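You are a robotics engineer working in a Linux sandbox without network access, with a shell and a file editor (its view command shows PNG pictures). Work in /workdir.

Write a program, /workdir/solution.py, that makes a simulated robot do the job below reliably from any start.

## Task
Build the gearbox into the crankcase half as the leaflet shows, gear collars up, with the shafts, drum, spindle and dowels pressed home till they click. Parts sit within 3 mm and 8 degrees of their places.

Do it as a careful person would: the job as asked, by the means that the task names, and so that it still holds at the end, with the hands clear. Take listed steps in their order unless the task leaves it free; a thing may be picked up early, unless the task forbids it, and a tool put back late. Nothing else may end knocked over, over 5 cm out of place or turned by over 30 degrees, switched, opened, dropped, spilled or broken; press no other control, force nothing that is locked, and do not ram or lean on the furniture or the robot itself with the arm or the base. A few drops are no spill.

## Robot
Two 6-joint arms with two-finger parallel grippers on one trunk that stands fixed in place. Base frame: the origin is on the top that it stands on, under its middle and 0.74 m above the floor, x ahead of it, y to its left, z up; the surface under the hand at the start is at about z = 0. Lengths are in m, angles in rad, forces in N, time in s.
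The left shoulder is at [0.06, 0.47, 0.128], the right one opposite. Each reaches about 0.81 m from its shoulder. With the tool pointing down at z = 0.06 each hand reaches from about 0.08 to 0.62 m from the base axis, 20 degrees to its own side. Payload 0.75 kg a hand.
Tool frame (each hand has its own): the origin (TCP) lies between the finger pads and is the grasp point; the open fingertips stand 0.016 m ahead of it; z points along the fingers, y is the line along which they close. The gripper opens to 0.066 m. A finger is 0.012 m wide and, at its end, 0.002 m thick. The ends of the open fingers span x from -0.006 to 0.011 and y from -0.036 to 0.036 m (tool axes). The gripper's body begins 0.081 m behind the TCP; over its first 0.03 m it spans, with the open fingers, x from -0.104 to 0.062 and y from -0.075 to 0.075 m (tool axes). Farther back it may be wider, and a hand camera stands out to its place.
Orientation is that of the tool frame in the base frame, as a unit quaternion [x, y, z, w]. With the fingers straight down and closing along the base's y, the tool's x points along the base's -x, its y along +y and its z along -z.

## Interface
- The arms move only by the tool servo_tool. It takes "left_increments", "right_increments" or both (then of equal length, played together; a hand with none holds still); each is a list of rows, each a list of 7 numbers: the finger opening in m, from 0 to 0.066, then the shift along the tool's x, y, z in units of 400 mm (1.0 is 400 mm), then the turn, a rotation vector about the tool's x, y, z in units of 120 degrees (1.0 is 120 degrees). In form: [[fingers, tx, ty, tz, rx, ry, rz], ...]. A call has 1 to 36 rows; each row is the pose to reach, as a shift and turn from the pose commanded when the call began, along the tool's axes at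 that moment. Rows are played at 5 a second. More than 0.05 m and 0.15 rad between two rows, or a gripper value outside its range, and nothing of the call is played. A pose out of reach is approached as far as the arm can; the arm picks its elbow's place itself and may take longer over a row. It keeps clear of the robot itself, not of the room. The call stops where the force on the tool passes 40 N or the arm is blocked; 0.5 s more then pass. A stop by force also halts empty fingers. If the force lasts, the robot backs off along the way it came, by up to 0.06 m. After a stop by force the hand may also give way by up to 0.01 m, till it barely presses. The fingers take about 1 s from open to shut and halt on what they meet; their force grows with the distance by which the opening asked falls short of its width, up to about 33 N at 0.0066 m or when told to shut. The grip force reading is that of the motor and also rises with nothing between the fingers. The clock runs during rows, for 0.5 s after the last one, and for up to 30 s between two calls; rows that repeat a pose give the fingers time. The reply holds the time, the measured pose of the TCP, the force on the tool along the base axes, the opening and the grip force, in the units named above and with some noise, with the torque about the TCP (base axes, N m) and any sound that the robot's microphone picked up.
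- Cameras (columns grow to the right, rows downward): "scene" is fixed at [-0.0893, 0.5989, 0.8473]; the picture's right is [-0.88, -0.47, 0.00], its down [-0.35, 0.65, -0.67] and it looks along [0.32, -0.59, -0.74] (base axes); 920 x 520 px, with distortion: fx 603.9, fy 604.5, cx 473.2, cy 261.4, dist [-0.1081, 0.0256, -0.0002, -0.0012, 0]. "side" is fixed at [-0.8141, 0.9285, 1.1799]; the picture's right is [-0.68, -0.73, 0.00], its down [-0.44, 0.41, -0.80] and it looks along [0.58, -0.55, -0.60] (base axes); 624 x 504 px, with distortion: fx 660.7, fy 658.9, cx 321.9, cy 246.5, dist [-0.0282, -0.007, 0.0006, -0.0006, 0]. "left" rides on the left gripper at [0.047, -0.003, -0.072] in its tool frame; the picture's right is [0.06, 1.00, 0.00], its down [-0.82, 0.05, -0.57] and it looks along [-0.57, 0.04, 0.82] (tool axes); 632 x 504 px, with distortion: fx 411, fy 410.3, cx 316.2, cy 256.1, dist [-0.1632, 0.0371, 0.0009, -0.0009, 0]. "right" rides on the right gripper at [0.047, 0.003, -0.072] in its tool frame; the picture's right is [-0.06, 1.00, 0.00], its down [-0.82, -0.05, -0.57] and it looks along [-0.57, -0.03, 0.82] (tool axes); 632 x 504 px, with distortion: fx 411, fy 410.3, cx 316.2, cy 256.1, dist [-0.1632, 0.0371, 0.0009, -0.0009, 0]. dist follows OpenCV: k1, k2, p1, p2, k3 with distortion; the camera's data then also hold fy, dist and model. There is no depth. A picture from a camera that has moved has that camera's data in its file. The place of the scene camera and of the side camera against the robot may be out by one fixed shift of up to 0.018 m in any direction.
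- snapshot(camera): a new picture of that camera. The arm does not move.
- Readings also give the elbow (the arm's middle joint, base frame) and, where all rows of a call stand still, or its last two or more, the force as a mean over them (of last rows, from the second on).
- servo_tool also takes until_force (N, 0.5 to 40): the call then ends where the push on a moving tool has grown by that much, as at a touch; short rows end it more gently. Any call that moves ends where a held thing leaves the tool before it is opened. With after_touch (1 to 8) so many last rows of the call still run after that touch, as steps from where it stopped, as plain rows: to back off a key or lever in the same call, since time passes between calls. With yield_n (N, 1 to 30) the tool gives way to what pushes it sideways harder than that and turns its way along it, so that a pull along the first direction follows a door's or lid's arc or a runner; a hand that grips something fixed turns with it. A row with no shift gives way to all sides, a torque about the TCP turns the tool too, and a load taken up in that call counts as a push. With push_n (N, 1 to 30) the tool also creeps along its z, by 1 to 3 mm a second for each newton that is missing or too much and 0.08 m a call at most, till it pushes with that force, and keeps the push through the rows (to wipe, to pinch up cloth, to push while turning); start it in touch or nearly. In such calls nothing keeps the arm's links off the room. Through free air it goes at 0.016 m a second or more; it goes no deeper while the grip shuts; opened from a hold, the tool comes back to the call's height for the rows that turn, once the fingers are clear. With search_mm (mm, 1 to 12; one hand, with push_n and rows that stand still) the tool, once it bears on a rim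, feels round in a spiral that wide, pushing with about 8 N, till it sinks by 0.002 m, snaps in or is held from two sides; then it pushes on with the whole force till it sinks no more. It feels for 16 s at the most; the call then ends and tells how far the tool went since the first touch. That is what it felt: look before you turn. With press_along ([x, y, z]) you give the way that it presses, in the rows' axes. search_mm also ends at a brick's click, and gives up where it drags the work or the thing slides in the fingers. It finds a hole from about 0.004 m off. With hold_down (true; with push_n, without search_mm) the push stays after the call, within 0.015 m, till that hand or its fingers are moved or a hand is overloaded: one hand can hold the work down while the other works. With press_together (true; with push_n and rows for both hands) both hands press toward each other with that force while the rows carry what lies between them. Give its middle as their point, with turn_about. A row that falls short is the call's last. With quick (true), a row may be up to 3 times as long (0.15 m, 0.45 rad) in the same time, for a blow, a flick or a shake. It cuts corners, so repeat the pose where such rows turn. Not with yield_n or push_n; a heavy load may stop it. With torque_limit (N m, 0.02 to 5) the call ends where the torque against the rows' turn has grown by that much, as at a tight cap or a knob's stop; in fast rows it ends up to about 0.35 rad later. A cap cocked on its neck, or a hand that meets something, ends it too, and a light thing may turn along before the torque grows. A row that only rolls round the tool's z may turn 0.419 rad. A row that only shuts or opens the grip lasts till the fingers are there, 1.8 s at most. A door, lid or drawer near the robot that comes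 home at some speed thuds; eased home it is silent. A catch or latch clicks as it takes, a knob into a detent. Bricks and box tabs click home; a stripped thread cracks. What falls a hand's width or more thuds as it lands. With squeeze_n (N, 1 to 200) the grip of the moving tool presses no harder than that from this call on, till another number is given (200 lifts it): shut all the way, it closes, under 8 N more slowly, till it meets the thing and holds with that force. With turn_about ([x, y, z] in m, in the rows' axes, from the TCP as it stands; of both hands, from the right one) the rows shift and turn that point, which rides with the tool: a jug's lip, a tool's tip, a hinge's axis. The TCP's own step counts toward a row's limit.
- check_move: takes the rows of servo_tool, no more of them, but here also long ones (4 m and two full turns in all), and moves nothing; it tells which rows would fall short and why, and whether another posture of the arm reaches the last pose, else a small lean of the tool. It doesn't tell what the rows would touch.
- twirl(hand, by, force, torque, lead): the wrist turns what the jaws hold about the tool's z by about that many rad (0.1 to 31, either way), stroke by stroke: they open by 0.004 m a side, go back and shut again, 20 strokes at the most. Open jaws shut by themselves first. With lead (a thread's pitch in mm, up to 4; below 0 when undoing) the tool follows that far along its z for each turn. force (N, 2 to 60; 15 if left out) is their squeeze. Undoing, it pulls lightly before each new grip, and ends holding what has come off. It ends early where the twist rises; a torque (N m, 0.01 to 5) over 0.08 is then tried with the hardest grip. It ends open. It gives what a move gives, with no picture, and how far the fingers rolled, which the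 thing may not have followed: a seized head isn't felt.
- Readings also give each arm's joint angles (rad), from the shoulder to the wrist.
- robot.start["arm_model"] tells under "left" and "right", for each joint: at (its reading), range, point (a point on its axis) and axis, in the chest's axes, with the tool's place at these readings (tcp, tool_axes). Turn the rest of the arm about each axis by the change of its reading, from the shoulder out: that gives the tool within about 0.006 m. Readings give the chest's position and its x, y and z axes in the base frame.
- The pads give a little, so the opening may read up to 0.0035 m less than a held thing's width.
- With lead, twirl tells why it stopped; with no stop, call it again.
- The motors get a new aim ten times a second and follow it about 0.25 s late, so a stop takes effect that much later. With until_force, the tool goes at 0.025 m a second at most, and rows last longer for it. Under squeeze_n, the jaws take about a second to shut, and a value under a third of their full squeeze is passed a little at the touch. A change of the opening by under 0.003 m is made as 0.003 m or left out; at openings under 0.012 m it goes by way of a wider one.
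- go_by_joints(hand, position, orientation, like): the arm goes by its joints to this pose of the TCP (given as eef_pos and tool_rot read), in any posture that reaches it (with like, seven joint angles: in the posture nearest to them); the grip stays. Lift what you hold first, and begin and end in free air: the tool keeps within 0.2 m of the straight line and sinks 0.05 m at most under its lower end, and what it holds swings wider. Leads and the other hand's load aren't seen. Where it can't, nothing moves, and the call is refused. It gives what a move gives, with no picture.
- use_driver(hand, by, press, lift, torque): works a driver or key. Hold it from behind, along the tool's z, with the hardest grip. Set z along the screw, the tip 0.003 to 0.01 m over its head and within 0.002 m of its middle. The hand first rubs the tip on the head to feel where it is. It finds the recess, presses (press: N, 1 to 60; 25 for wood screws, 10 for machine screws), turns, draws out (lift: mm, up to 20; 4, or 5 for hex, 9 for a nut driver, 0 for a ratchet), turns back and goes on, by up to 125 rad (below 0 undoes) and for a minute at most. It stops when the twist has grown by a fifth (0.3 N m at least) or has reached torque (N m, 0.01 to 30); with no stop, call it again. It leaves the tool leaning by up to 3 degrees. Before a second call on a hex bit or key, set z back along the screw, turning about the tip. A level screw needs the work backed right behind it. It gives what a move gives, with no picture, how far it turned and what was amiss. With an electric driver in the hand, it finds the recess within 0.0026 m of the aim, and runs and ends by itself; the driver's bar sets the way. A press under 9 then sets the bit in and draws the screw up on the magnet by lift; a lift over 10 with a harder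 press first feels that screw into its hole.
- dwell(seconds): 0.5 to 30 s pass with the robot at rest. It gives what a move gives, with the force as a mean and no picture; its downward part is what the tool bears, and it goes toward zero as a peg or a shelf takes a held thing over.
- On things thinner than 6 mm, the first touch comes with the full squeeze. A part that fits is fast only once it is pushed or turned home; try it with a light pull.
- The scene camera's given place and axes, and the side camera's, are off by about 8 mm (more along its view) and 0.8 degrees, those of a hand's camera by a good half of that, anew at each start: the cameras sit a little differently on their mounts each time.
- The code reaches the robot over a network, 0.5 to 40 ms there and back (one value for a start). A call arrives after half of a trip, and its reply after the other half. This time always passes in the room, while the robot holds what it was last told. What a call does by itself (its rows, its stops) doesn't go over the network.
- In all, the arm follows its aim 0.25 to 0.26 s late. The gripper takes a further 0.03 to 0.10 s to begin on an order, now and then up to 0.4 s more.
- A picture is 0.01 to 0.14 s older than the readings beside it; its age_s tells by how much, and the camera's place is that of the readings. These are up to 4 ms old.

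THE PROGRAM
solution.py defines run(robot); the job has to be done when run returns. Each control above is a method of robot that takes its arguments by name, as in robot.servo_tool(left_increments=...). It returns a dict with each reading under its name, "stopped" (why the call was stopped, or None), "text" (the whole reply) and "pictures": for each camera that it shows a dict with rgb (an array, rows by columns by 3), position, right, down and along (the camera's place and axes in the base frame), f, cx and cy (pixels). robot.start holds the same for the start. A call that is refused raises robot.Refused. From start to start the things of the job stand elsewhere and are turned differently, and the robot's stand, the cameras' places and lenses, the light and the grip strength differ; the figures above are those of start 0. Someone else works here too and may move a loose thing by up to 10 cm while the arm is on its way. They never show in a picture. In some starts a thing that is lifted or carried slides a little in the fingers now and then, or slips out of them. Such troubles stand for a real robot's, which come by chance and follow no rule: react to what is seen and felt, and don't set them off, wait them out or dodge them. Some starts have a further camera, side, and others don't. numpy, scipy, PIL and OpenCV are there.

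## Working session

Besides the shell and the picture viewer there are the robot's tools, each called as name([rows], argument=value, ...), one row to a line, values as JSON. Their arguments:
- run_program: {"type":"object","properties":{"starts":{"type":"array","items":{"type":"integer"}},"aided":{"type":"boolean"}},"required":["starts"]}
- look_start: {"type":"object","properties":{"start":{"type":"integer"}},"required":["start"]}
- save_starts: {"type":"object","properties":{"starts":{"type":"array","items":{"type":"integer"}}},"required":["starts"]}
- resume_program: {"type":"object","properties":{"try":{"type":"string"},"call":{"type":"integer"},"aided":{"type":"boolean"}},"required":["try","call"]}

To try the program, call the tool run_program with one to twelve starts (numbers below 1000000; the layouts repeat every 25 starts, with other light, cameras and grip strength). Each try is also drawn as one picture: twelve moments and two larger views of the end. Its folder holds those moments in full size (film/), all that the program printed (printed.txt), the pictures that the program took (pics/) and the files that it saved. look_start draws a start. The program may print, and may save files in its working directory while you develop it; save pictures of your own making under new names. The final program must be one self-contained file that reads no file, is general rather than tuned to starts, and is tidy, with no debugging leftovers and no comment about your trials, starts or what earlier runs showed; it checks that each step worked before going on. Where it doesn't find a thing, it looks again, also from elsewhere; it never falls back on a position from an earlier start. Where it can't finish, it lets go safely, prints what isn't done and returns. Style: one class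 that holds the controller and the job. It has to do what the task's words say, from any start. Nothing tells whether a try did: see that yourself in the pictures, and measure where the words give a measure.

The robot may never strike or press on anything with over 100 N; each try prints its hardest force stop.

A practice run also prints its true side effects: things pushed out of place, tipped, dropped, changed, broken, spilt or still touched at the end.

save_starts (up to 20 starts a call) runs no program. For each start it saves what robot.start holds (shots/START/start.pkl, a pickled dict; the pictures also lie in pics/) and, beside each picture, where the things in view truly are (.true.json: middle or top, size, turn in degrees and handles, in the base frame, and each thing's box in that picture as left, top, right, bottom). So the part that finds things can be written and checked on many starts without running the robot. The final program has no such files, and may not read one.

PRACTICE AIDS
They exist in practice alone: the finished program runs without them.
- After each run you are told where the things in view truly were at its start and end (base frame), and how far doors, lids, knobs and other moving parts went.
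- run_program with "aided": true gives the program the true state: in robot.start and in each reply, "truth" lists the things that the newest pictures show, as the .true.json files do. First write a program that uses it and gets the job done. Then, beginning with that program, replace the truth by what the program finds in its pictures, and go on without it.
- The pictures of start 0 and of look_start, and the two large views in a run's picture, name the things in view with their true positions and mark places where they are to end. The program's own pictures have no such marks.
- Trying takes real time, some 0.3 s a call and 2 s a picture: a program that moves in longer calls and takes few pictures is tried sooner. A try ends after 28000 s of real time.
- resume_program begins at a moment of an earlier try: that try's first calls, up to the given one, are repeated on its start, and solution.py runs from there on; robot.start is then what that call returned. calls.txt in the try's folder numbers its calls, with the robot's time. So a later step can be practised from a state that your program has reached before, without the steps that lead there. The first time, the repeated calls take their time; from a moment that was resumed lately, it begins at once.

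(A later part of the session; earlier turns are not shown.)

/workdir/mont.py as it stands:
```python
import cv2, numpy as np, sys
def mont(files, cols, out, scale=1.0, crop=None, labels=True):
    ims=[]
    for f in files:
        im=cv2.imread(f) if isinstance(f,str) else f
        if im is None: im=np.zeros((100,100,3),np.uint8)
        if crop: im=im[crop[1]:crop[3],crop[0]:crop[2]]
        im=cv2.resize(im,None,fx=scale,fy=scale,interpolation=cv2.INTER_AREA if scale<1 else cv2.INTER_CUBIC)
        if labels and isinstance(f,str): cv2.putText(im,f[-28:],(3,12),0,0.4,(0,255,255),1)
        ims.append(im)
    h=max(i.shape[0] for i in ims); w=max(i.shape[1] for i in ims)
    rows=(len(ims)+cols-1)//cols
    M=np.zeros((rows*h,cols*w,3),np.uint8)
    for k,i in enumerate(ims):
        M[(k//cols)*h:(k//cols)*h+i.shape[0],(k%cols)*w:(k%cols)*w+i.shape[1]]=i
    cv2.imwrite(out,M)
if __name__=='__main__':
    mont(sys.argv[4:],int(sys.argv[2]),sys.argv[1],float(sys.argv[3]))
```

View /workdir/tmp/m1.png

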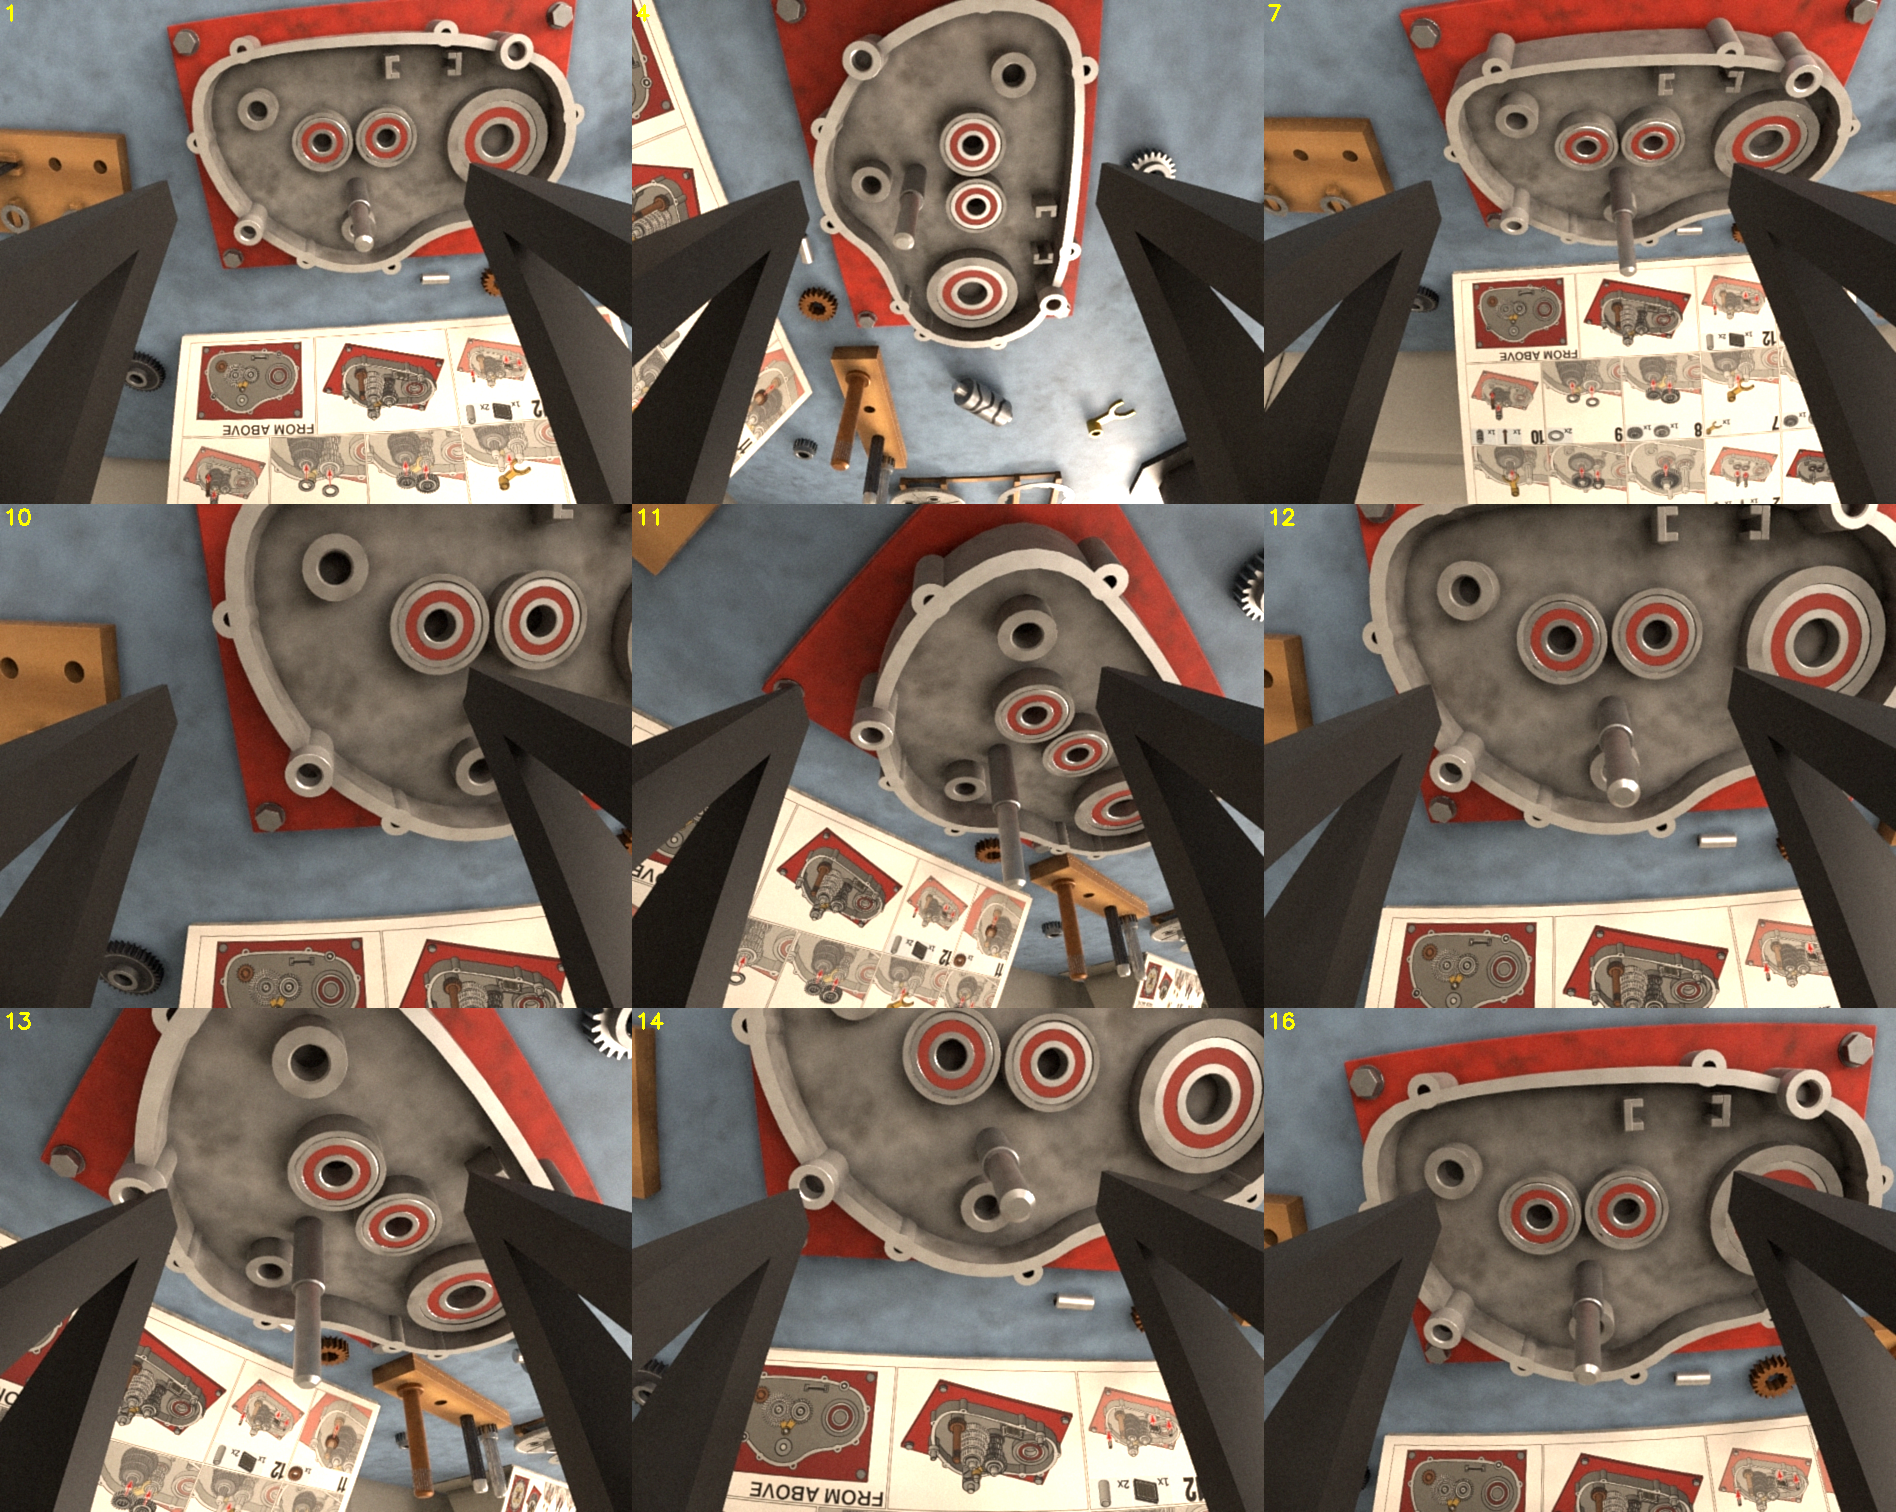

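View /workdir/tmp/m2.png

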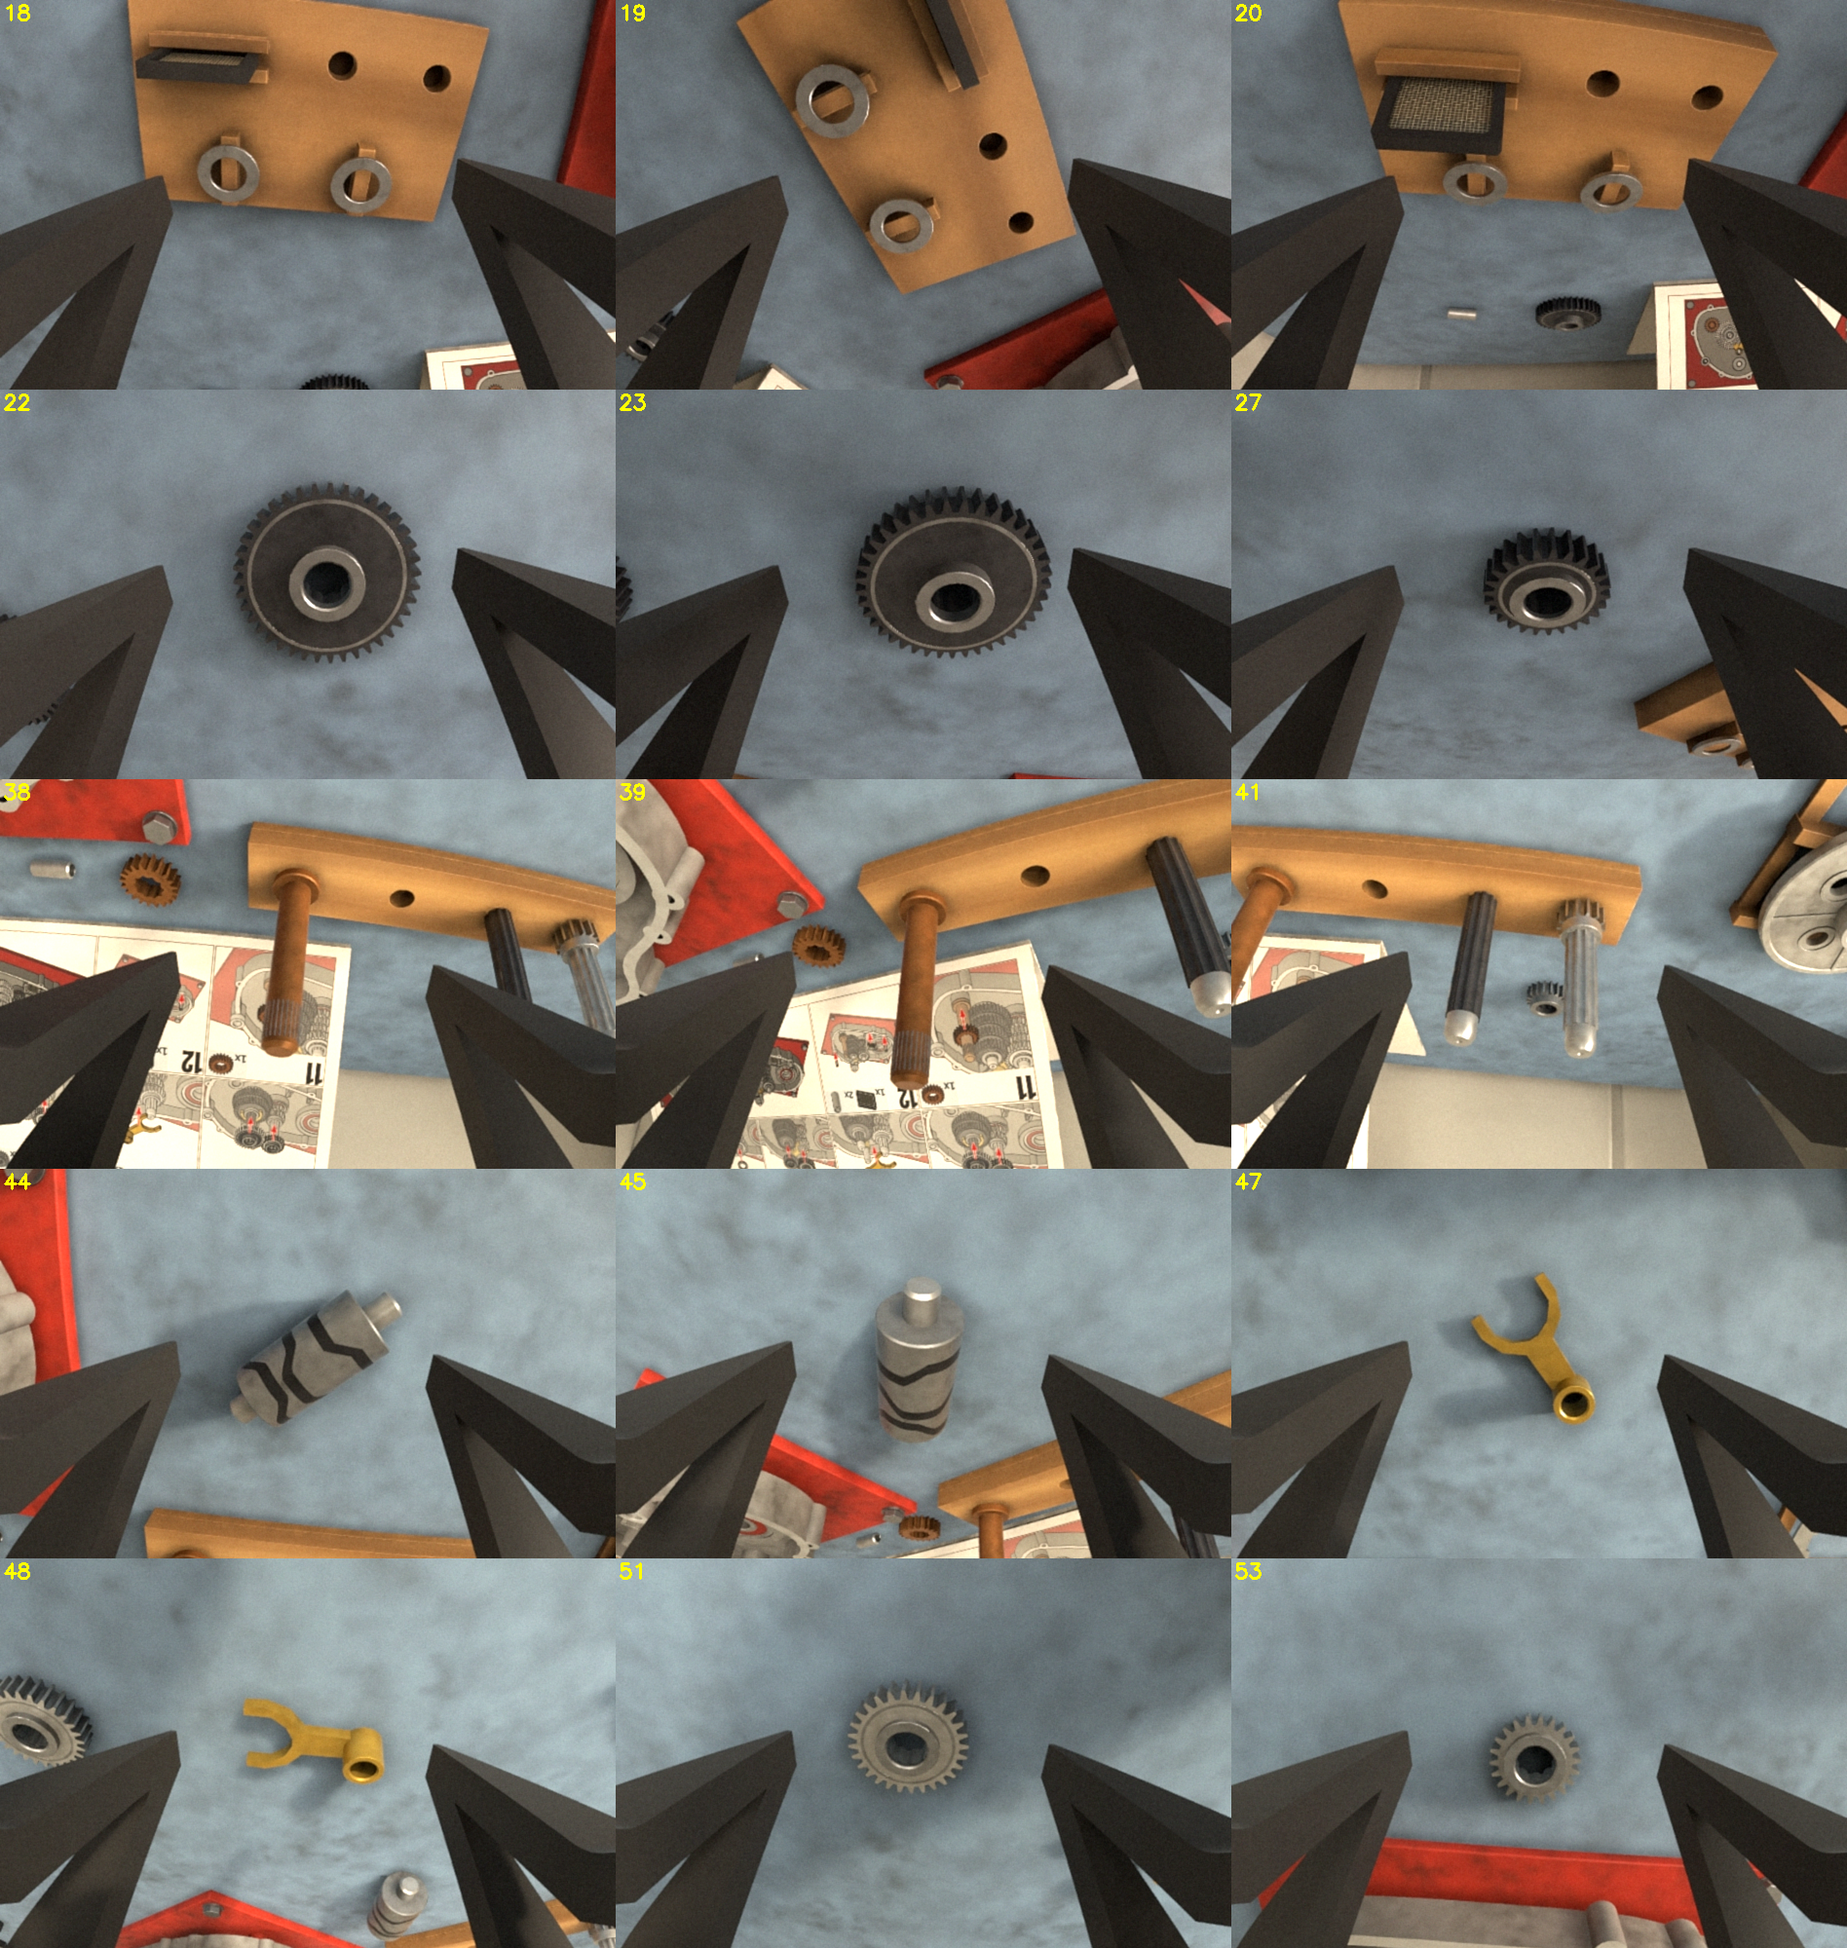

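```bash
cd /workdir; cat > vis.py <<'EOF'
import numpy as np, cv2, pickle
from scipy.spatial.transform import Rotation as Rot
from scipy.optimize import least_squares
from scipy.ndimage import map_coordinates, gaussian_filter
np.set_printoptions(precision=4, suppress=True, linewidth=170)
def rv(v): return Rot.from_rotvec(v).as_matrix()
def logr(R): return Rot.from_matrix(R).as_rotvec()
def rz(a): return Rot.from_euler('z',a).as_matrix()
def campose(pic):
    R=np.c_[pic['right'],pic['down'],pic['along']]
    u,s,vt=np.linalg.svd(R); return u@vt, np.array(pic['position'])
def intr(pic): return np.r_[pic['f'],pic['fy'],pic['cx'],pic['cy'],pic['dist'][:4]]
def proj(K,R,t,P):
    Q=(np.asarray(P)-t)@R
    x=Q[...,0]/Q[...,2]; y=Q[...,1]/Q[...,2]; r2=x*x+y*y
    k=1+K[4]*r2+K[5]*r2*r2
    xd=x*k+2*K[6]*x*y+K[7]*(r2+2*x*x); yd=y*k+K[6]*(r2+2*y*y)+2*K[7]*x*y
    return np.stack([K[0]*xd+K[2],K[1]*yd+K[3]],-1)
def rays(K,uv):
    uv=np.asarray(uv,float).reshape(-1,1,2)
    M=np.array([[K[0],0,K[2]],[0,K[1],K[3]],[0,0,1]])
    p=cv2.undistortPointsIter(uv,M,np.r_[K[4:8],0],None,None,(3,40,1e-9)).reshape(-1,2)
    return np.c_[p,np.ones(len(p))]
EOF
cat > ba0.py <<'EOF'
from vis import *
L=pickle.load(open('runs/007_start3/log.pkl','rb'))
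obs={1:dict(cs=(323,141),ms=(386,137),big=(497,140),sp=(257,110),dA=(516,51),dB=(247,231),rail=(364,243),b1=(186,42),b2=(561,15),b3=(232,260)),
4:dict(cs=(340,145),ms=(343,207),big=(338,292),sp=(382,74),dr=(238,184),dA=(421,302),dB=(229,60),rail=(272,243),b3=(157,10),b4=(235,320)),
7:dict(cs=(322,147),ms=(390,142),big=(508,143),sp=(253,121),dA=(539,80),dB=(250,226),rail=(363,271),b1=(160,33),b2=(598,12)),
11:dict(cs=(403,210),ms=(446,250),sp=(395,131),dr=(334,284),dB=(240,231),rail=(384,379)),
13:dict(cs=(337,165),ms=(399,219),big=(468,288),sp=(309,54),dr=(269,261),rail=(308,374),b3=(66,154)),
16:dict(cs=(275,207),ms=(363,201),sp=(186,165),dA=(542,86),dB=(179,322),rail=(323,364),b1=(101,74),b2=(591,42)),
12:dict(cs=(297,135),ms=(392,130),big=(548,140),sp=(202,86),dB=(185,267),rail=(359,289),b3=(177,307))}
names=['cs','ms','big','sp','dr','dA','dB','rail','b1','b2','b3','b4']
ids=list(obs)
def f(x):
    P=x[:36].reshape(-1,3); C=x[36:].reshape(-1,6); r=[]
    for i,c in zip(ids,C):
        pic=L[i]['pic']; R,t=campose(pic)
        for n,uv in obs[i].items(): r.append(proj(intr(pic),rv(c[3:])@R,t+c[:3],P[names.index(n)])-uv)
        r.append(c[:3]/.008); r.append(c[3:]/.06)
    r.append([(P[11,2]-P[10,2])/1e-4,(P[9,2]-P[10,2])/1e-4,(P[8,2]-P[10,2])/1e-4,(P[8,2]-.013)/1e-3])
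    return np.concatenate(r)
x=np.r_[np.tile([.38,0,.02],12),np.zeros(6*len(ids))]
s=least_squares(f,x); P=s.x[:36].reshape(-1,3); print(np.sqrt(np.mean(s.fun**2)))
print(s.x[36:].reshape(-1,6)*[1e3,1e3,1e3,57.3,57.3,57.3])
d=P[9]-P[8]; yaw=np.arctan2(d[1],d[0])-np.pi/2; print(np.rad2deg(yaw),P[1])
for n,p in zip(names,P): print(n,(rz(-yaw)@(p-[*P[1][:2],0])*1e3).round(1))
EOF
python3 ba0.py
```

```text
0.581214369366167
[[ 0.8802  0.8605 -0.8433 -2.5699  0.5637 -0.0663]
 [-0.1537  0.7328  1.4134 -1.337   0.6121  0.1099]
 [ 5.1421  1.2413  4.7859 -2.5483  1.2924 -0.6045]
 [ 0.928  -0.5909  2.3375 -1.8176  0.6503 -0.1068]
 [-1.1863 -0.1363 -2.1323 -1.472  -0.4162  0.2063]
 [-3.3973 -0.5529 -1.846  -2.379  -0.2853  0.155 ]
 [-2.2129 -1.5545 -1.4498 -1.8287  0.1563  0.4817]]
1.2641350081676133 [ 0.3686 -0.0026  0.039 ]
cs [ -0.  -41.2  39.9]
ms [ 0.  0. 39.]
big [ 6.1 74.3 34.6]
sp [-24.  -80.1  41. ]
dr [ 64.8 -21.   38.5]
dA [-51.1  72.2  55. ]
dB [ 53.7 -96.4  55.3]
rail [ 37.6 -19.2 107.7]
b1 [ -69.4 -127.7   13. ]
b2 [-69.4 116.8  13. ]
b3 [ 100.5 -125.6   13. ]
b4 [ 97.3 116.5  13. ]
```

```bash
cd /workdir; python3 - <<'EOF'
from mont import *
import pickle
L=pickle.load(open('runs/007_start3/log.pkl','rb'))
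def im(i,x,y,w=200,h=160,s=3):
    a=np.clip(L[i]['pic']['rgb'][...,::-1]*1.3,0,255).astype(np.uint8).copy()
    a=cv2.resize(a[y:y+h,x:x+w],None,fx=s,fy=s,interpolation=cv2.INTER_CUBIC)
    cv2.putText(a,str(i),(3,20),0,0.7,(0,255,255),2); return a
mont([im(13,270,100),im(13,210,230),im(16,260,30),im(16,430,10),im(11,150,150),im(7,370,20),im(45,220,90,200,200,2.4),im(44,220,110),im(48,220,110)],3,'tmp/m1.png',1.0)
EOF
```

```text
(no output)
```

View /workdir/tmp/m1.png

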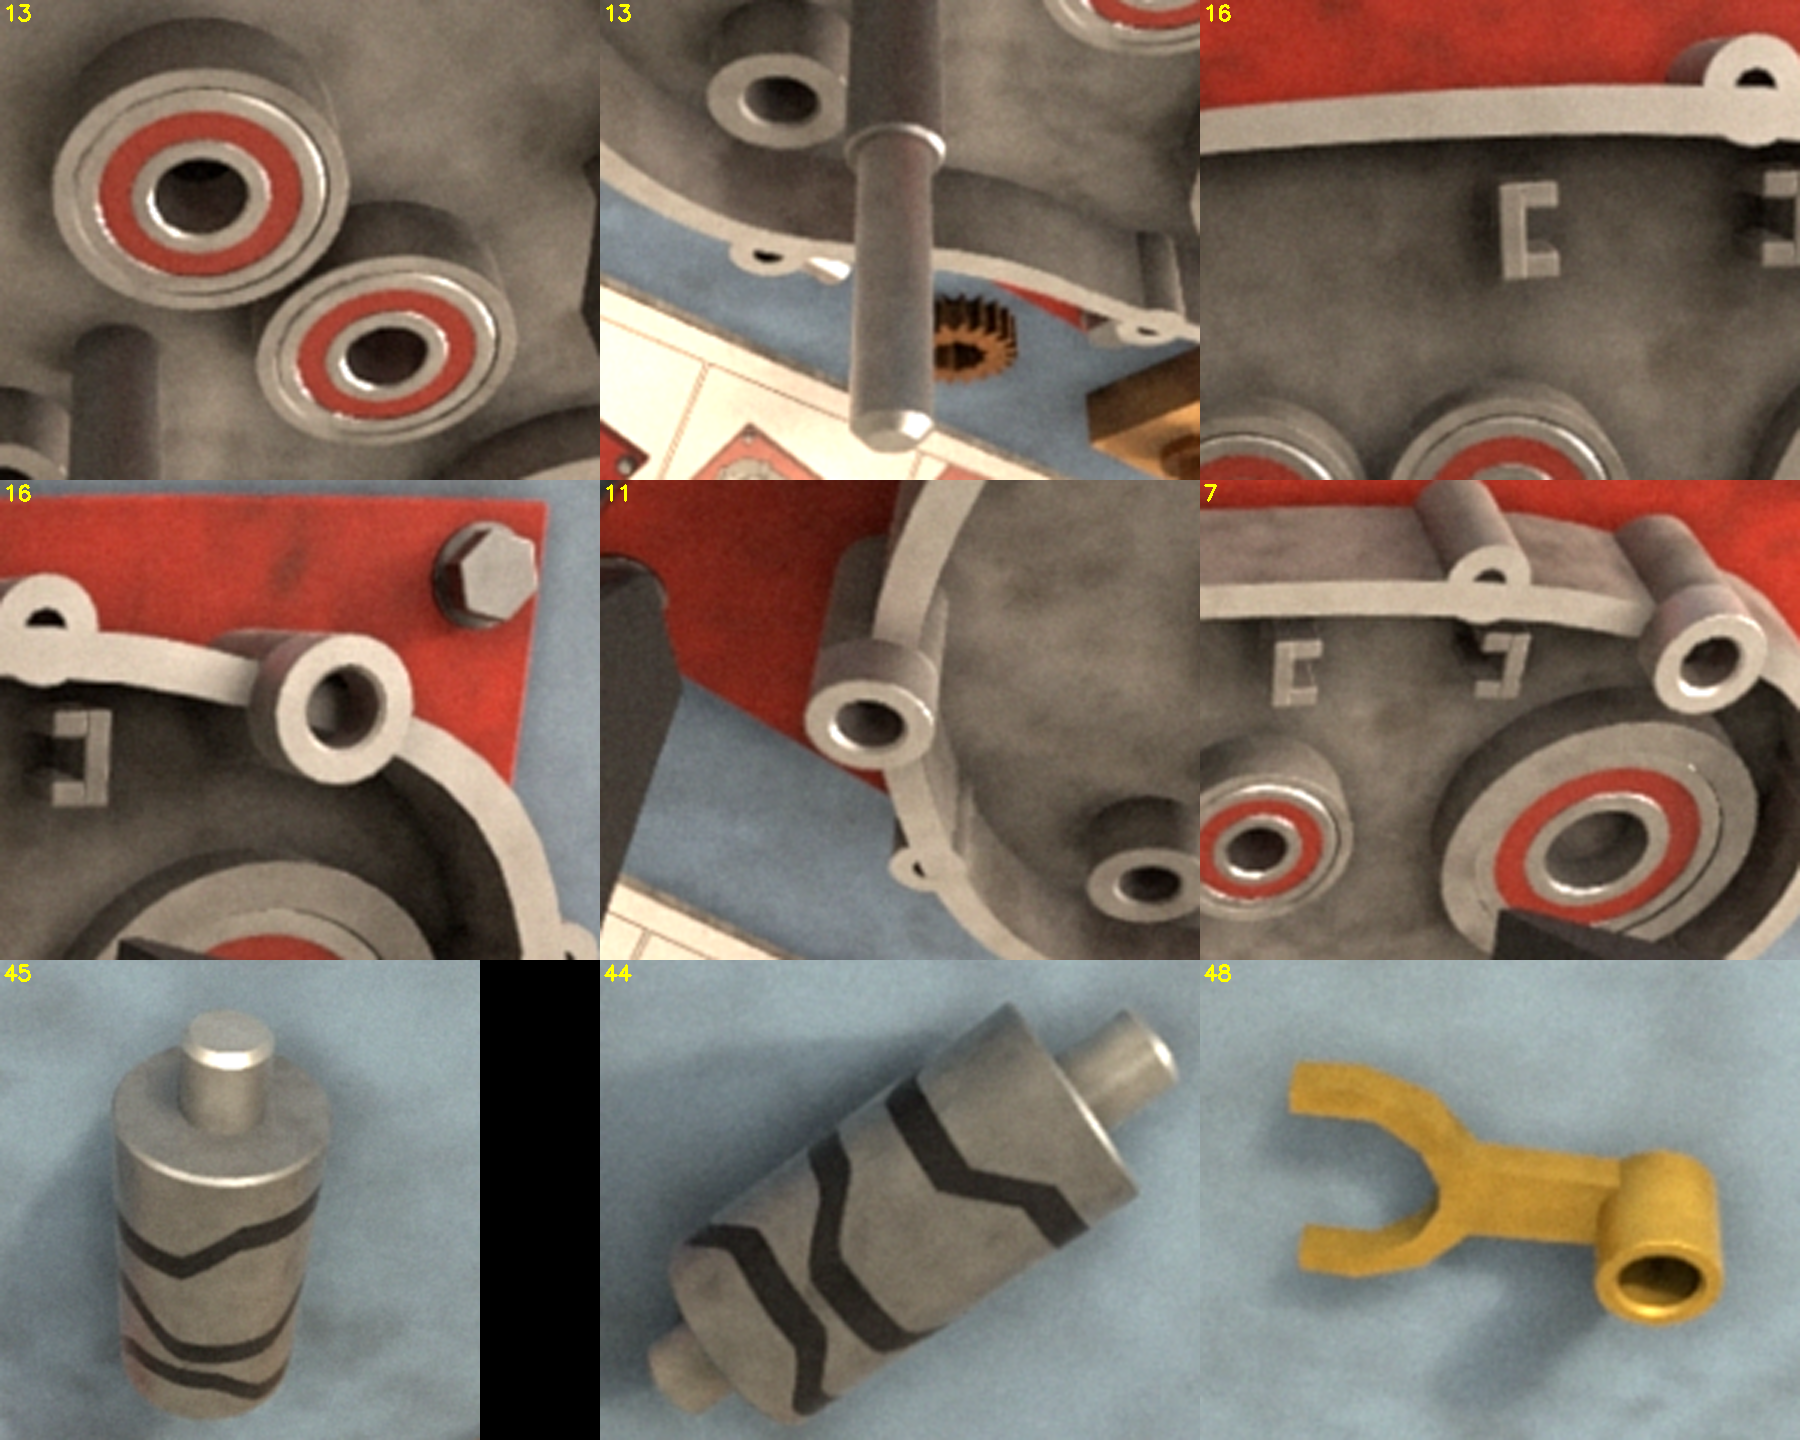

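```bash
cd /workdir; cat > ba1.py <<'EOF'
from vis import *
from mont import mont
import sys
from scipy.sparse import lil_matrix
L=pickle.load(open('runs/007_start3/log.pkl','rb'))
ids=[i for i,l in enumerate(L) if l['tag'].startswith('case')]
def chans(rgb):
    f=rgb.astype(np.float32); g=cv2.GaussianBlur(f,(0,0),0.7)
    lum=np.log(g.mean(2)+8); red=(g[...,0]-g[...,1])/(g[...,0]+g[...,1]+16)*2
    return dict(l=lum,r=red)
# name: centre key, radius, channel, polarity (+1: value rises outward)
cen=dict(cs=[0,-41.2,39.5],ms=[0,0,39.5],big=[6.1,74.3,34.6],sp=[-24,-80.1,41],dr=[64.8,-21,38.5],dA=[-51.1,72.2,55],dB=[53.7,-96.4,55.3])
circ=[('cs',14,'r',-1),('cs',9.5,'r',1),('ms',14,'r',-1),('ms',9.5,'r',1),('big',21,'r',-1),('big',14.5,'r',1),
 ('cs',20,'l',-1),('ms',20,'l',-1),('big',33,'l',-1),('sp',12,'l',-1),('dr',12,'l',-1),('dA',9,'l',-1),('dB',9,'l',-1)]
plate=[-79,108,-136,126,8]
keys=list(cen)
g0=np.r_[np.array([cen[k] for k in keys]).ravel(),[c[1] for c in circ],plate]
def model(g,cam):
    C=g[:21].reshape(-1,3); rad=g[21:21+len(circ)]; x0,x1,y0,y1,h=g[-5:]
    P=[];N=[]
    a=np.linspace(0,2*np.pi,48,endpoint=False); n=np.c_[np.cos(a),np.sin(a),0*a]
    for c,r in zip(circ,rad): P.append(C[keys.index(c[0])]+r*n); N.append(n)
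    u=np.linspace(.02,.98,30); o=np.ones(30)
    P.append(np.c_[x0*o,y0+(y1-y0)*u,o*(0 if cam[0]<-79 else h)]); N.append(np.c_[-o,0*o,0*o])
    P.append(np.c_[x1*o,y0+(y1-y0)*u,o*(0 if cam[0]>108 else h)]); N.append(np.c_[o,0*o,0*o])
    P.append(np.c_[x0+(x1-x0)*u,y0*o,o*(0 if cam[1]<-136 else h)]); N.append(np.c_[0*o,-o,0*o])
    P.append(np.c_[x0+(x1-x0)*u,y1*o,o*(0 if cam[1]>126 else h)]); N.append(np.c_[0*o,o,0*o])
    return np.concatenate(P),np.concatenate(N)
ch=np.array(sum([[c[2]]*48 for c in circ],[])+['r']*120); pol=np.array(sum([[c[3]]*48 for c in circ],[])+[-1]*120)
def measure(im,K,R,t,P,N,w):
    uv=proj(K,R,t,P); T=np.cross([0,0,1],N); d=proj(K,R,t,P+T*.1)-uv; n=np.c_[d[:,1],-d[:,0]]; n/=np.linalg.norm(n,axis=1)[:,None]
    n*=np.sign(((proj(K,R,t,P+N*.1)-uv)*n).sum(1))[:,None]
    s=np.arange(-w-1,w+1.01,.5); X=uv[:,None]+s[None,:,None]*n[:,None]
    V=np.zeros(X.shape[:2])
    for c in 'lr': V[ch==c]=map_coordinates(im[c],[X[ch==c][...,1],X[ch==c][...,0]],order=1,mode='nearest')
    G=(V[:,2:]-V[:,:-2])*pol[:,None]; k=np.clip(G.argmax(1),1,G.shape[1]-2); i=np.arange(len(k))
    a,b,c=G[i,k-1],G[i,k],G[i,k+1]; off=s[1:-1][k]+.5*np.clip(.5*(a-c)/np.minimum(a-2*b+c,-1e-9),-1,1)
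    Q=(P-t)@R
    ok=(b>np.where(ch=='r',.08,.04))&(b>=a)&(b>=c)&(uv>3).all(1)&(uv<[628,500]).all(1)&(Q[:,2]>0)&(np.hypot(Q[:,0],Q[:,1])<1.2*Q[:,2])
    return uv+off[:,None]*n,n,ok
def init(pic,g):
    """camera in case frame (mm) by matching red rings"""
    R,t=campose(pic); Y=rz(np.deg2rad(-1.26)); R=Y@R; t=Y@(t-[.3686,-.0026,0])*1e3
    K=intr(pic); im=chans(pic['rgb'])
    C=g[:9].reshape(3,3); a=np.linspace(0,2*np.pi,24,endpoint=False); n=np.c_[np.cos(a),np.sin(a),0*a]
    P=np.concatenate([c+r*n for c,rs in zip(C,((11.7,7.5,17),(11.7,7.5,17),(18,12,25))) for r in rs]); w=np.tile(np.repeat([2,-1,-1],24),3)
    best=None
    for ax in np.arange(-7,7.1,.3):
        for ay in np.arange(-7,7.1,.3):
            R2=R@rv(np.deg2rad([ax,ay,0])); uv=proj(K,R2,t,P); v=map_coordinates(im['r'],uv.T[::-1],order=0,cval=.1)
            sc=v@w
            if best is None or sc>best[0]: best=(sc,R2)
    return best[1],t
if __name__=='__main__':
    g=g0.copy(); poses=[init(L[i]['pic'],g) for i in ids]; ims=[chans(L[i]['pic']['rgb']) for i in ids]
    for it,w in enumerate((6,5,4,3,2,2)):
        M=[measure(im,intr(L[i]['pic']),R,t,*model(g,t),w) for i,im,(R,t) in zip(ids,ims,poses)]
        def res_i(g,dk,c,j):
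            R,t=poses[j]; P,N=model(g,t); e,n,ok=M[j]
            return ((proj(intr(L[ids[j]]['pic'])+dk,rv(c[3:]/300)@R,t+c[:3],P[ok])-e[ok])*n[ok]).sum(1)
        ng=len(g); x=np.zeros(ng+16+6*len(ids)); x[:ng]=g
        def dK(x,j): return (x[ng:ng+8] if L[ids[j]]['cam']=='left' else x[ng+8:ng+16])*[1,1,1,1,.01,.01,.001,.001]
        for gn in range(4):
            H=np.zeros((len(x),len(x))); b=np.zeros(len(x)); allr=[]
            for j in range(len(ids)):
                o=ng+(0 if L[ids[j]]['cam']=='left' else 8)
                cols=list(range(ng))+list(range(o,o+8))+list(range(ng+16+6*j,ng+22+6*j))
                f=lambda x:res_i(x[:ng],dK(x,j),x[ng+16+6*j:ng+22+6*j],j)
                r=f(x); J=np.array([(f(x+1e-3*np.eye(len(x))[c])-r)/1e-3 for c in cols]).T
                W=1/(1+(r/max(.3,w/6))**2); H[np.ix_(cols,cols)]+=J.T@(J*W[:,None]); b[cols]+=J.T@(r*W); allr.append(r)
            pw=np.r_[np.full(ng,.02 if it else 30),np.full(16,1e4 if len(sys.argv)<2 else .01),np.full(6*len(ids),1e-3)]; p0=np.r_[g0,np.zeros(len(x)-ng)]
            pw[[3,4,0,1,ng-1]]=1e5
            x-=np.linalg.solve(H+np.diag(pw),b+pw*(x-p0))
        g=x[:ng]; poses=[(rv(c[3:]/300)@R,t+c[:3]) for (R,t),c in zip(poses,x[ng+16:].reshape(-1,6))]
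        print(w,np.median(abs(np.concatenate(allr))),x[ng:ng+16].round(2))
    for k,c in zip(keys,g[:21].reshape(-1,3)): print(k,c.round(2))
    print([(c[0],round(r,2)) for c,r in zip(circ,g[21:])],g[-5:])
    pickle.dump((g,dict(zip(ids,poses))),open('tmp/ba1.pkl','wb'))
    out=[]
    for j in (1,4,11,13,20,24):
        a=L[ids[j]]['pic']['rgb'][...,::-1].copy()
        for p in proj(intr(L[ids[j]]['pic']),*poses[j],model(g,poses[j][1])[0]): cv2.circle(a,tuple((p*8).astype(int)),4,(0,255,0),-1,shift=3)
        out.append(a)
    mont(out,3,'tmp/m1.png')
EOF
time python3 ba1.py free;  python3 ba1.py
```

```text
6 0.3523085057530264 [30.71 32.74 36.35 20.27 -0.33  2.69 12.03 13.35 18.39 15.99  1.33 22.57  0.8   0.02  0.07  0.45]
5 1.9910836322712016 [  7.71  -0.41  -5.13 -15.2    7.23  -3.08   2.79   3.32   5.3   -8.31  -5.67   7.14   1.78  -1.3   -7.02  -0.69]
4 1.7647627023902746 [ 0.38 -4.76 11.88 -2.52  3.89 -2.64  0.65 -0.41  2.28 -1.19  0.01 -0.42  2.2  -1.29 -0.41 -5.44]
3 1.243404046755871 [ 2.92  1.59  0.71 -2.34  2.78 -0.88  3.33  3.59 -1.62 -5.72  0.17  0.91  1.58 -0.61 -0.27 -2.59]
2 0.7782369420301647 [-0.68 -0.06  0.27  0.42 -0.69  1.52  0.43  1.92 -1.29  1.19 -1.34 -0.47  0.94 -0.05  3.73 -1.3 ]
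2 0.7951560239497673 [ 0.35  0.38 -0.07 -0.23  2.1  -2.61  1.27  0.36 -0.17  0.47 -2.73 -1.64  1.33 -0.92  0.18 -2.49]
cs [ -0.   -41.2   37.68]
ms [ 0.   -0.   35.29]
big [ 5.65 75.26 32.63]
sp [-24.41 -80.44  40.26]
dr [ 64.29 -20.75  38.7 ]
dA [-51.63  73.8   55.84]
dB [ 53.75 -96.3   55.3 ]
[('cs', np.float64(13.01)), ('cs', np.float64(9.88)), ('ms', np.float64(13.34)), ('ms', np.float64(9.53)), ('big', np.float64(21.39)), ('big', np.float64(15.83)), ('cs', np.float64(18.9)), ('ms', np.float64(19.22)), ('big', np.float64(33.82)), ('sp', np.float64(11.79)), ('dr', np.float64(11.59)), ('dA', np.float64(9.05)), ('dB', np.float64(9.5))] [ -80.4327  106.2033 -135.591   127.3606    8.    ]
6 0.36947621098654004 [ 0.   -0.   -0.   -0.    0.    0.    0.    0.   -0.    0.   -0.    0.    0.01  0.01 -0.    0.  ]
5 0.23328542797746613 [ 0. -0. -0. -0. -0. -0.  0.  0.  0.  0. -0. -0.  0.  0. -0.  0.]
4 0.22665382208399046 [ 0. -0. -0. -0. -0. -0.  0.  0. -0.  0. -0. -0.  0.  0. -0.  0.]
3 0.2153839501187472 [ 0. -0. -0. -0. -0. -0.  0.  0. -0.  0. -0. -0.  0.  0. -0.  0.]
2 0.19483771674550812 [ 0. -0. -0. -0. -0. -0.  0.  0. -0.  0. -0.  0.  0.  0. -0.  0.]
2 0.19432486754912429 [ 0. -0. -0. -0. -0. -0.  0.  0. -0.  0. -0. -0.  0.  0. -0.  0.]
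cs [  0.   -41.2   40.75]
ms [-0.   -0.   40.71]
big [ 6.14 74.15 38.89]
sp [-24.36 -80.26  40.85]
dr [ 64.9  -20.68  40.99]
dA [-51.37  74.36  56.13]
dB [ 53.6  -96.91  56.44]
[('cs', np.float64(13.33)), ('cs', np.float64(9.41)), ('ms', np.float64(13.3)), ('ms', np.float64(9.42)), ('big', np.float64(22.0)), ('big', np.float64(15.93)), ('cs', np.float64(19.77)), ('ms', np.float64(19.74)), ('big', np.float64(34.16)), ('sp', np.float64(12.41)), ('dr', np.float64(12.49)), ('dA', np.float64(10.05)), ('dB', np.float64(10.05))] [ -82.3482  112.921  -139.0306  133.199     7.9999]
real	0m9.054s
user	0m11.047s
sys	0m0.144s
```

View /workdir/tmp/m1.png

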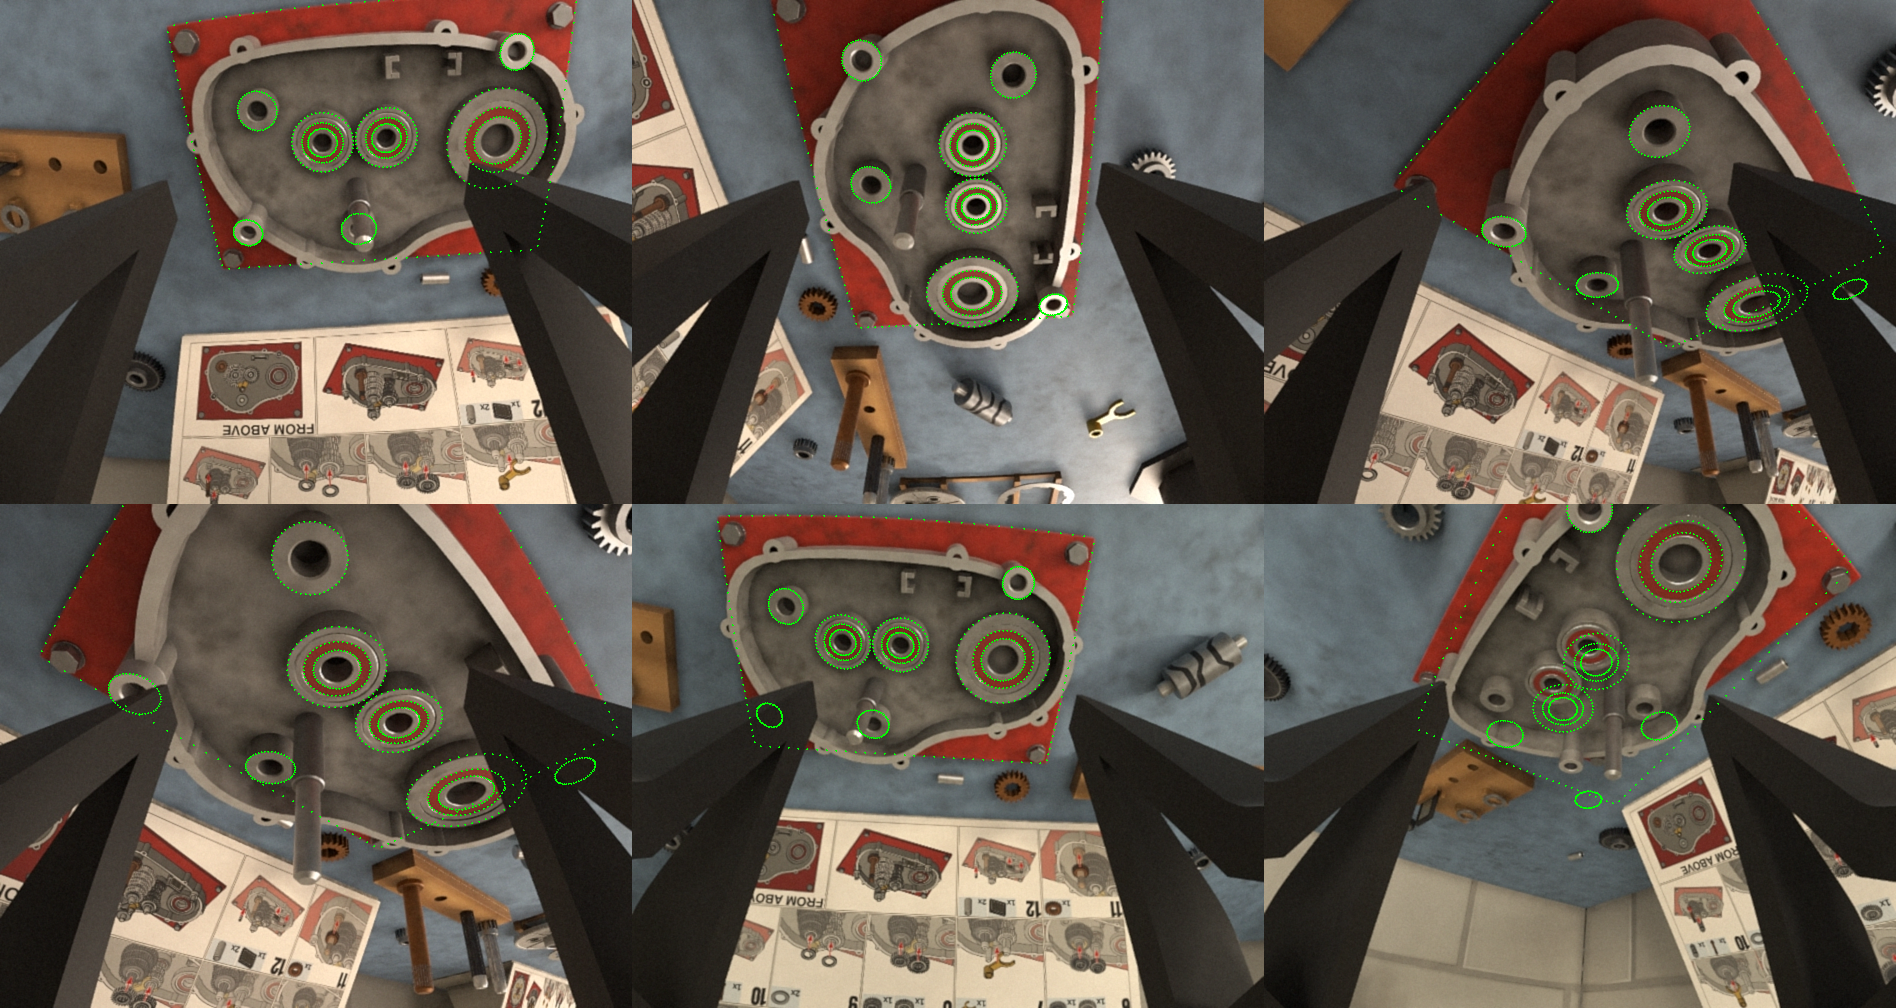

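```bash
cd /workdir; cat > kin.py <<'EOF'
from vis import *
st=pickle.load(open('shots/0/start.pkl','rb'))
for h in ('left','right'):
    m=st['arm_model'][h]
    # bring to zero configuration
    q=np.array(m['at']); pts=np.array(m['point']); ax=np.array(m['axis']); tcp=np.array(m['tcp']); A=np.array(m['tool_axes']).T
    for j in range(6,-1,-1):
        if j==2: continue
        R=rv(-q[j]*ax[j]/np.linalg.norm(ax[j]))
        for k in range(j+1,7): pts[k]=pts[j]+R@(pts[k]-pts[j]); ax[k]=R@ax[k]
        tcp=pts[j]+R@(tcp-pts[j]); A=R@A
    print(h);print(np.c_[pts,ax]);print(tcp);print(A)
L=pickle.load(open('runs/007_start3/log.pkl','rb'))
for l in L[::6]:
    h=l['cam']; r=l['r']; R,t=campose(l['pic']); Rt=Rot.from_quat(r[h+'_tool_rot']).as_matrix()
    print(h,Rt.T@(t-r[h+'_eef_pos']),np.rad2deg(logr(Rt.T@R)),r['chest position'])
EOF
python3 kin.py
```

```text
left
[[ 0.06    0.47   -0.048   0.      0.     -1.    ]
 [ 0.06    0.47    0.      0.      1.      0.    ]
 [ 0.06    0.47    0.      0.      0.      0.    ]
 [ 0.1195  0.47    0.3     0.      1.     -0.    ]
 [ 0.1195  0.4699  0.5    -0.0001  0.0001 -1.    ]
 [ 0.1196  0.47    0.6    -0.0001  1.      0.    ]
 [ 0.1196  0.47    0.7047 -0.      0.0001 -1.    ]]
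[0.1195 0.4699 0.7996]
[[ 1.      0.0007 -0.0008]
 [-0.0006  1.     -0.0001]
 [ 0.0008  0.0001  1.    ]]
right
[[ 0.06   -0.47   -0.048   0.      0.      1.    ]
 [ 0.06   -0.47    0.     -0.0001  1.      0.    ]
 [ 0.06   -0.47    0.      0.      0.      0.    ]
 [ 0.1195 -0.47    0.3    -0.0001  1.     -0.    ]
 [ 0.1195 -0.47    0.5001 -0.      0.      1.    ]
 [ 0.1196 -0.4699  0.6001 -0.0001  1.      0.    ]
 [ 0.1196 -0.47    0.7048  0.     -0.      1.    ]]
[ 0.1195 -0.47    0.7998]
[[ 1.     -0.0009 -0.0008]
 [ 0.001   1.     -0.    ]
 [ 0.0008  0.      1.    ]]
right [ 0.0468  0.0026 -0.0714] [-26.8772 -28.6424  90.1891] [0.0, 0.0001, 0.1279]
right [ 0.0474  0.0019 -0.0715] [-26.7948 -28.4513  90.1199] [0.0, 0.0001, 0.1279]
right [ 0.0469  0.0023 -0.0718] [-26.8234 -28.5073  90.0424] [0.0, 0.0001, 0.1279]
right [ 0.0465  0.0027 -0.0717] [-26.7345 -28.5102  90.1954] [0.0, 0.0001, 0.1279]
right [ 0.0466  0.0024 -0.0716] [-26.7653 -28.5134  90.1711] [0.0, 0.0001, 0.1279]
left [ 0.0471 -0.004  -0.071 ] [-28.0134 -26.427   83.528 ] [0.0, 0.0001, 0.1279]
left [ 0.0475 -0.0038 -0.0712] [-28.0723 -26.4385  83.5041] [0.0, 0.0001, 0.1279]
left [ 0.0474 -0.0037 -0.0709] [-28.0346 -26.4849  83.5265] [0.0, 0.0001, 0.1279]
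left [ 0.0469 -0.0033 -0.0708] [-28.0247 -26.5764  83.5575] [0.0, 0.0001, 0.1279]
left [ 0.047  -0.0035 -0.0708] [-28.1005 -26.4546  83.5811] [0.0, 0.0001, 0.1279]
left [ 0.0475 -0.0036 -0.0713] [-28.0376 -26.3714  83.5675] [0.0, 0.0001, 0.1279]
```

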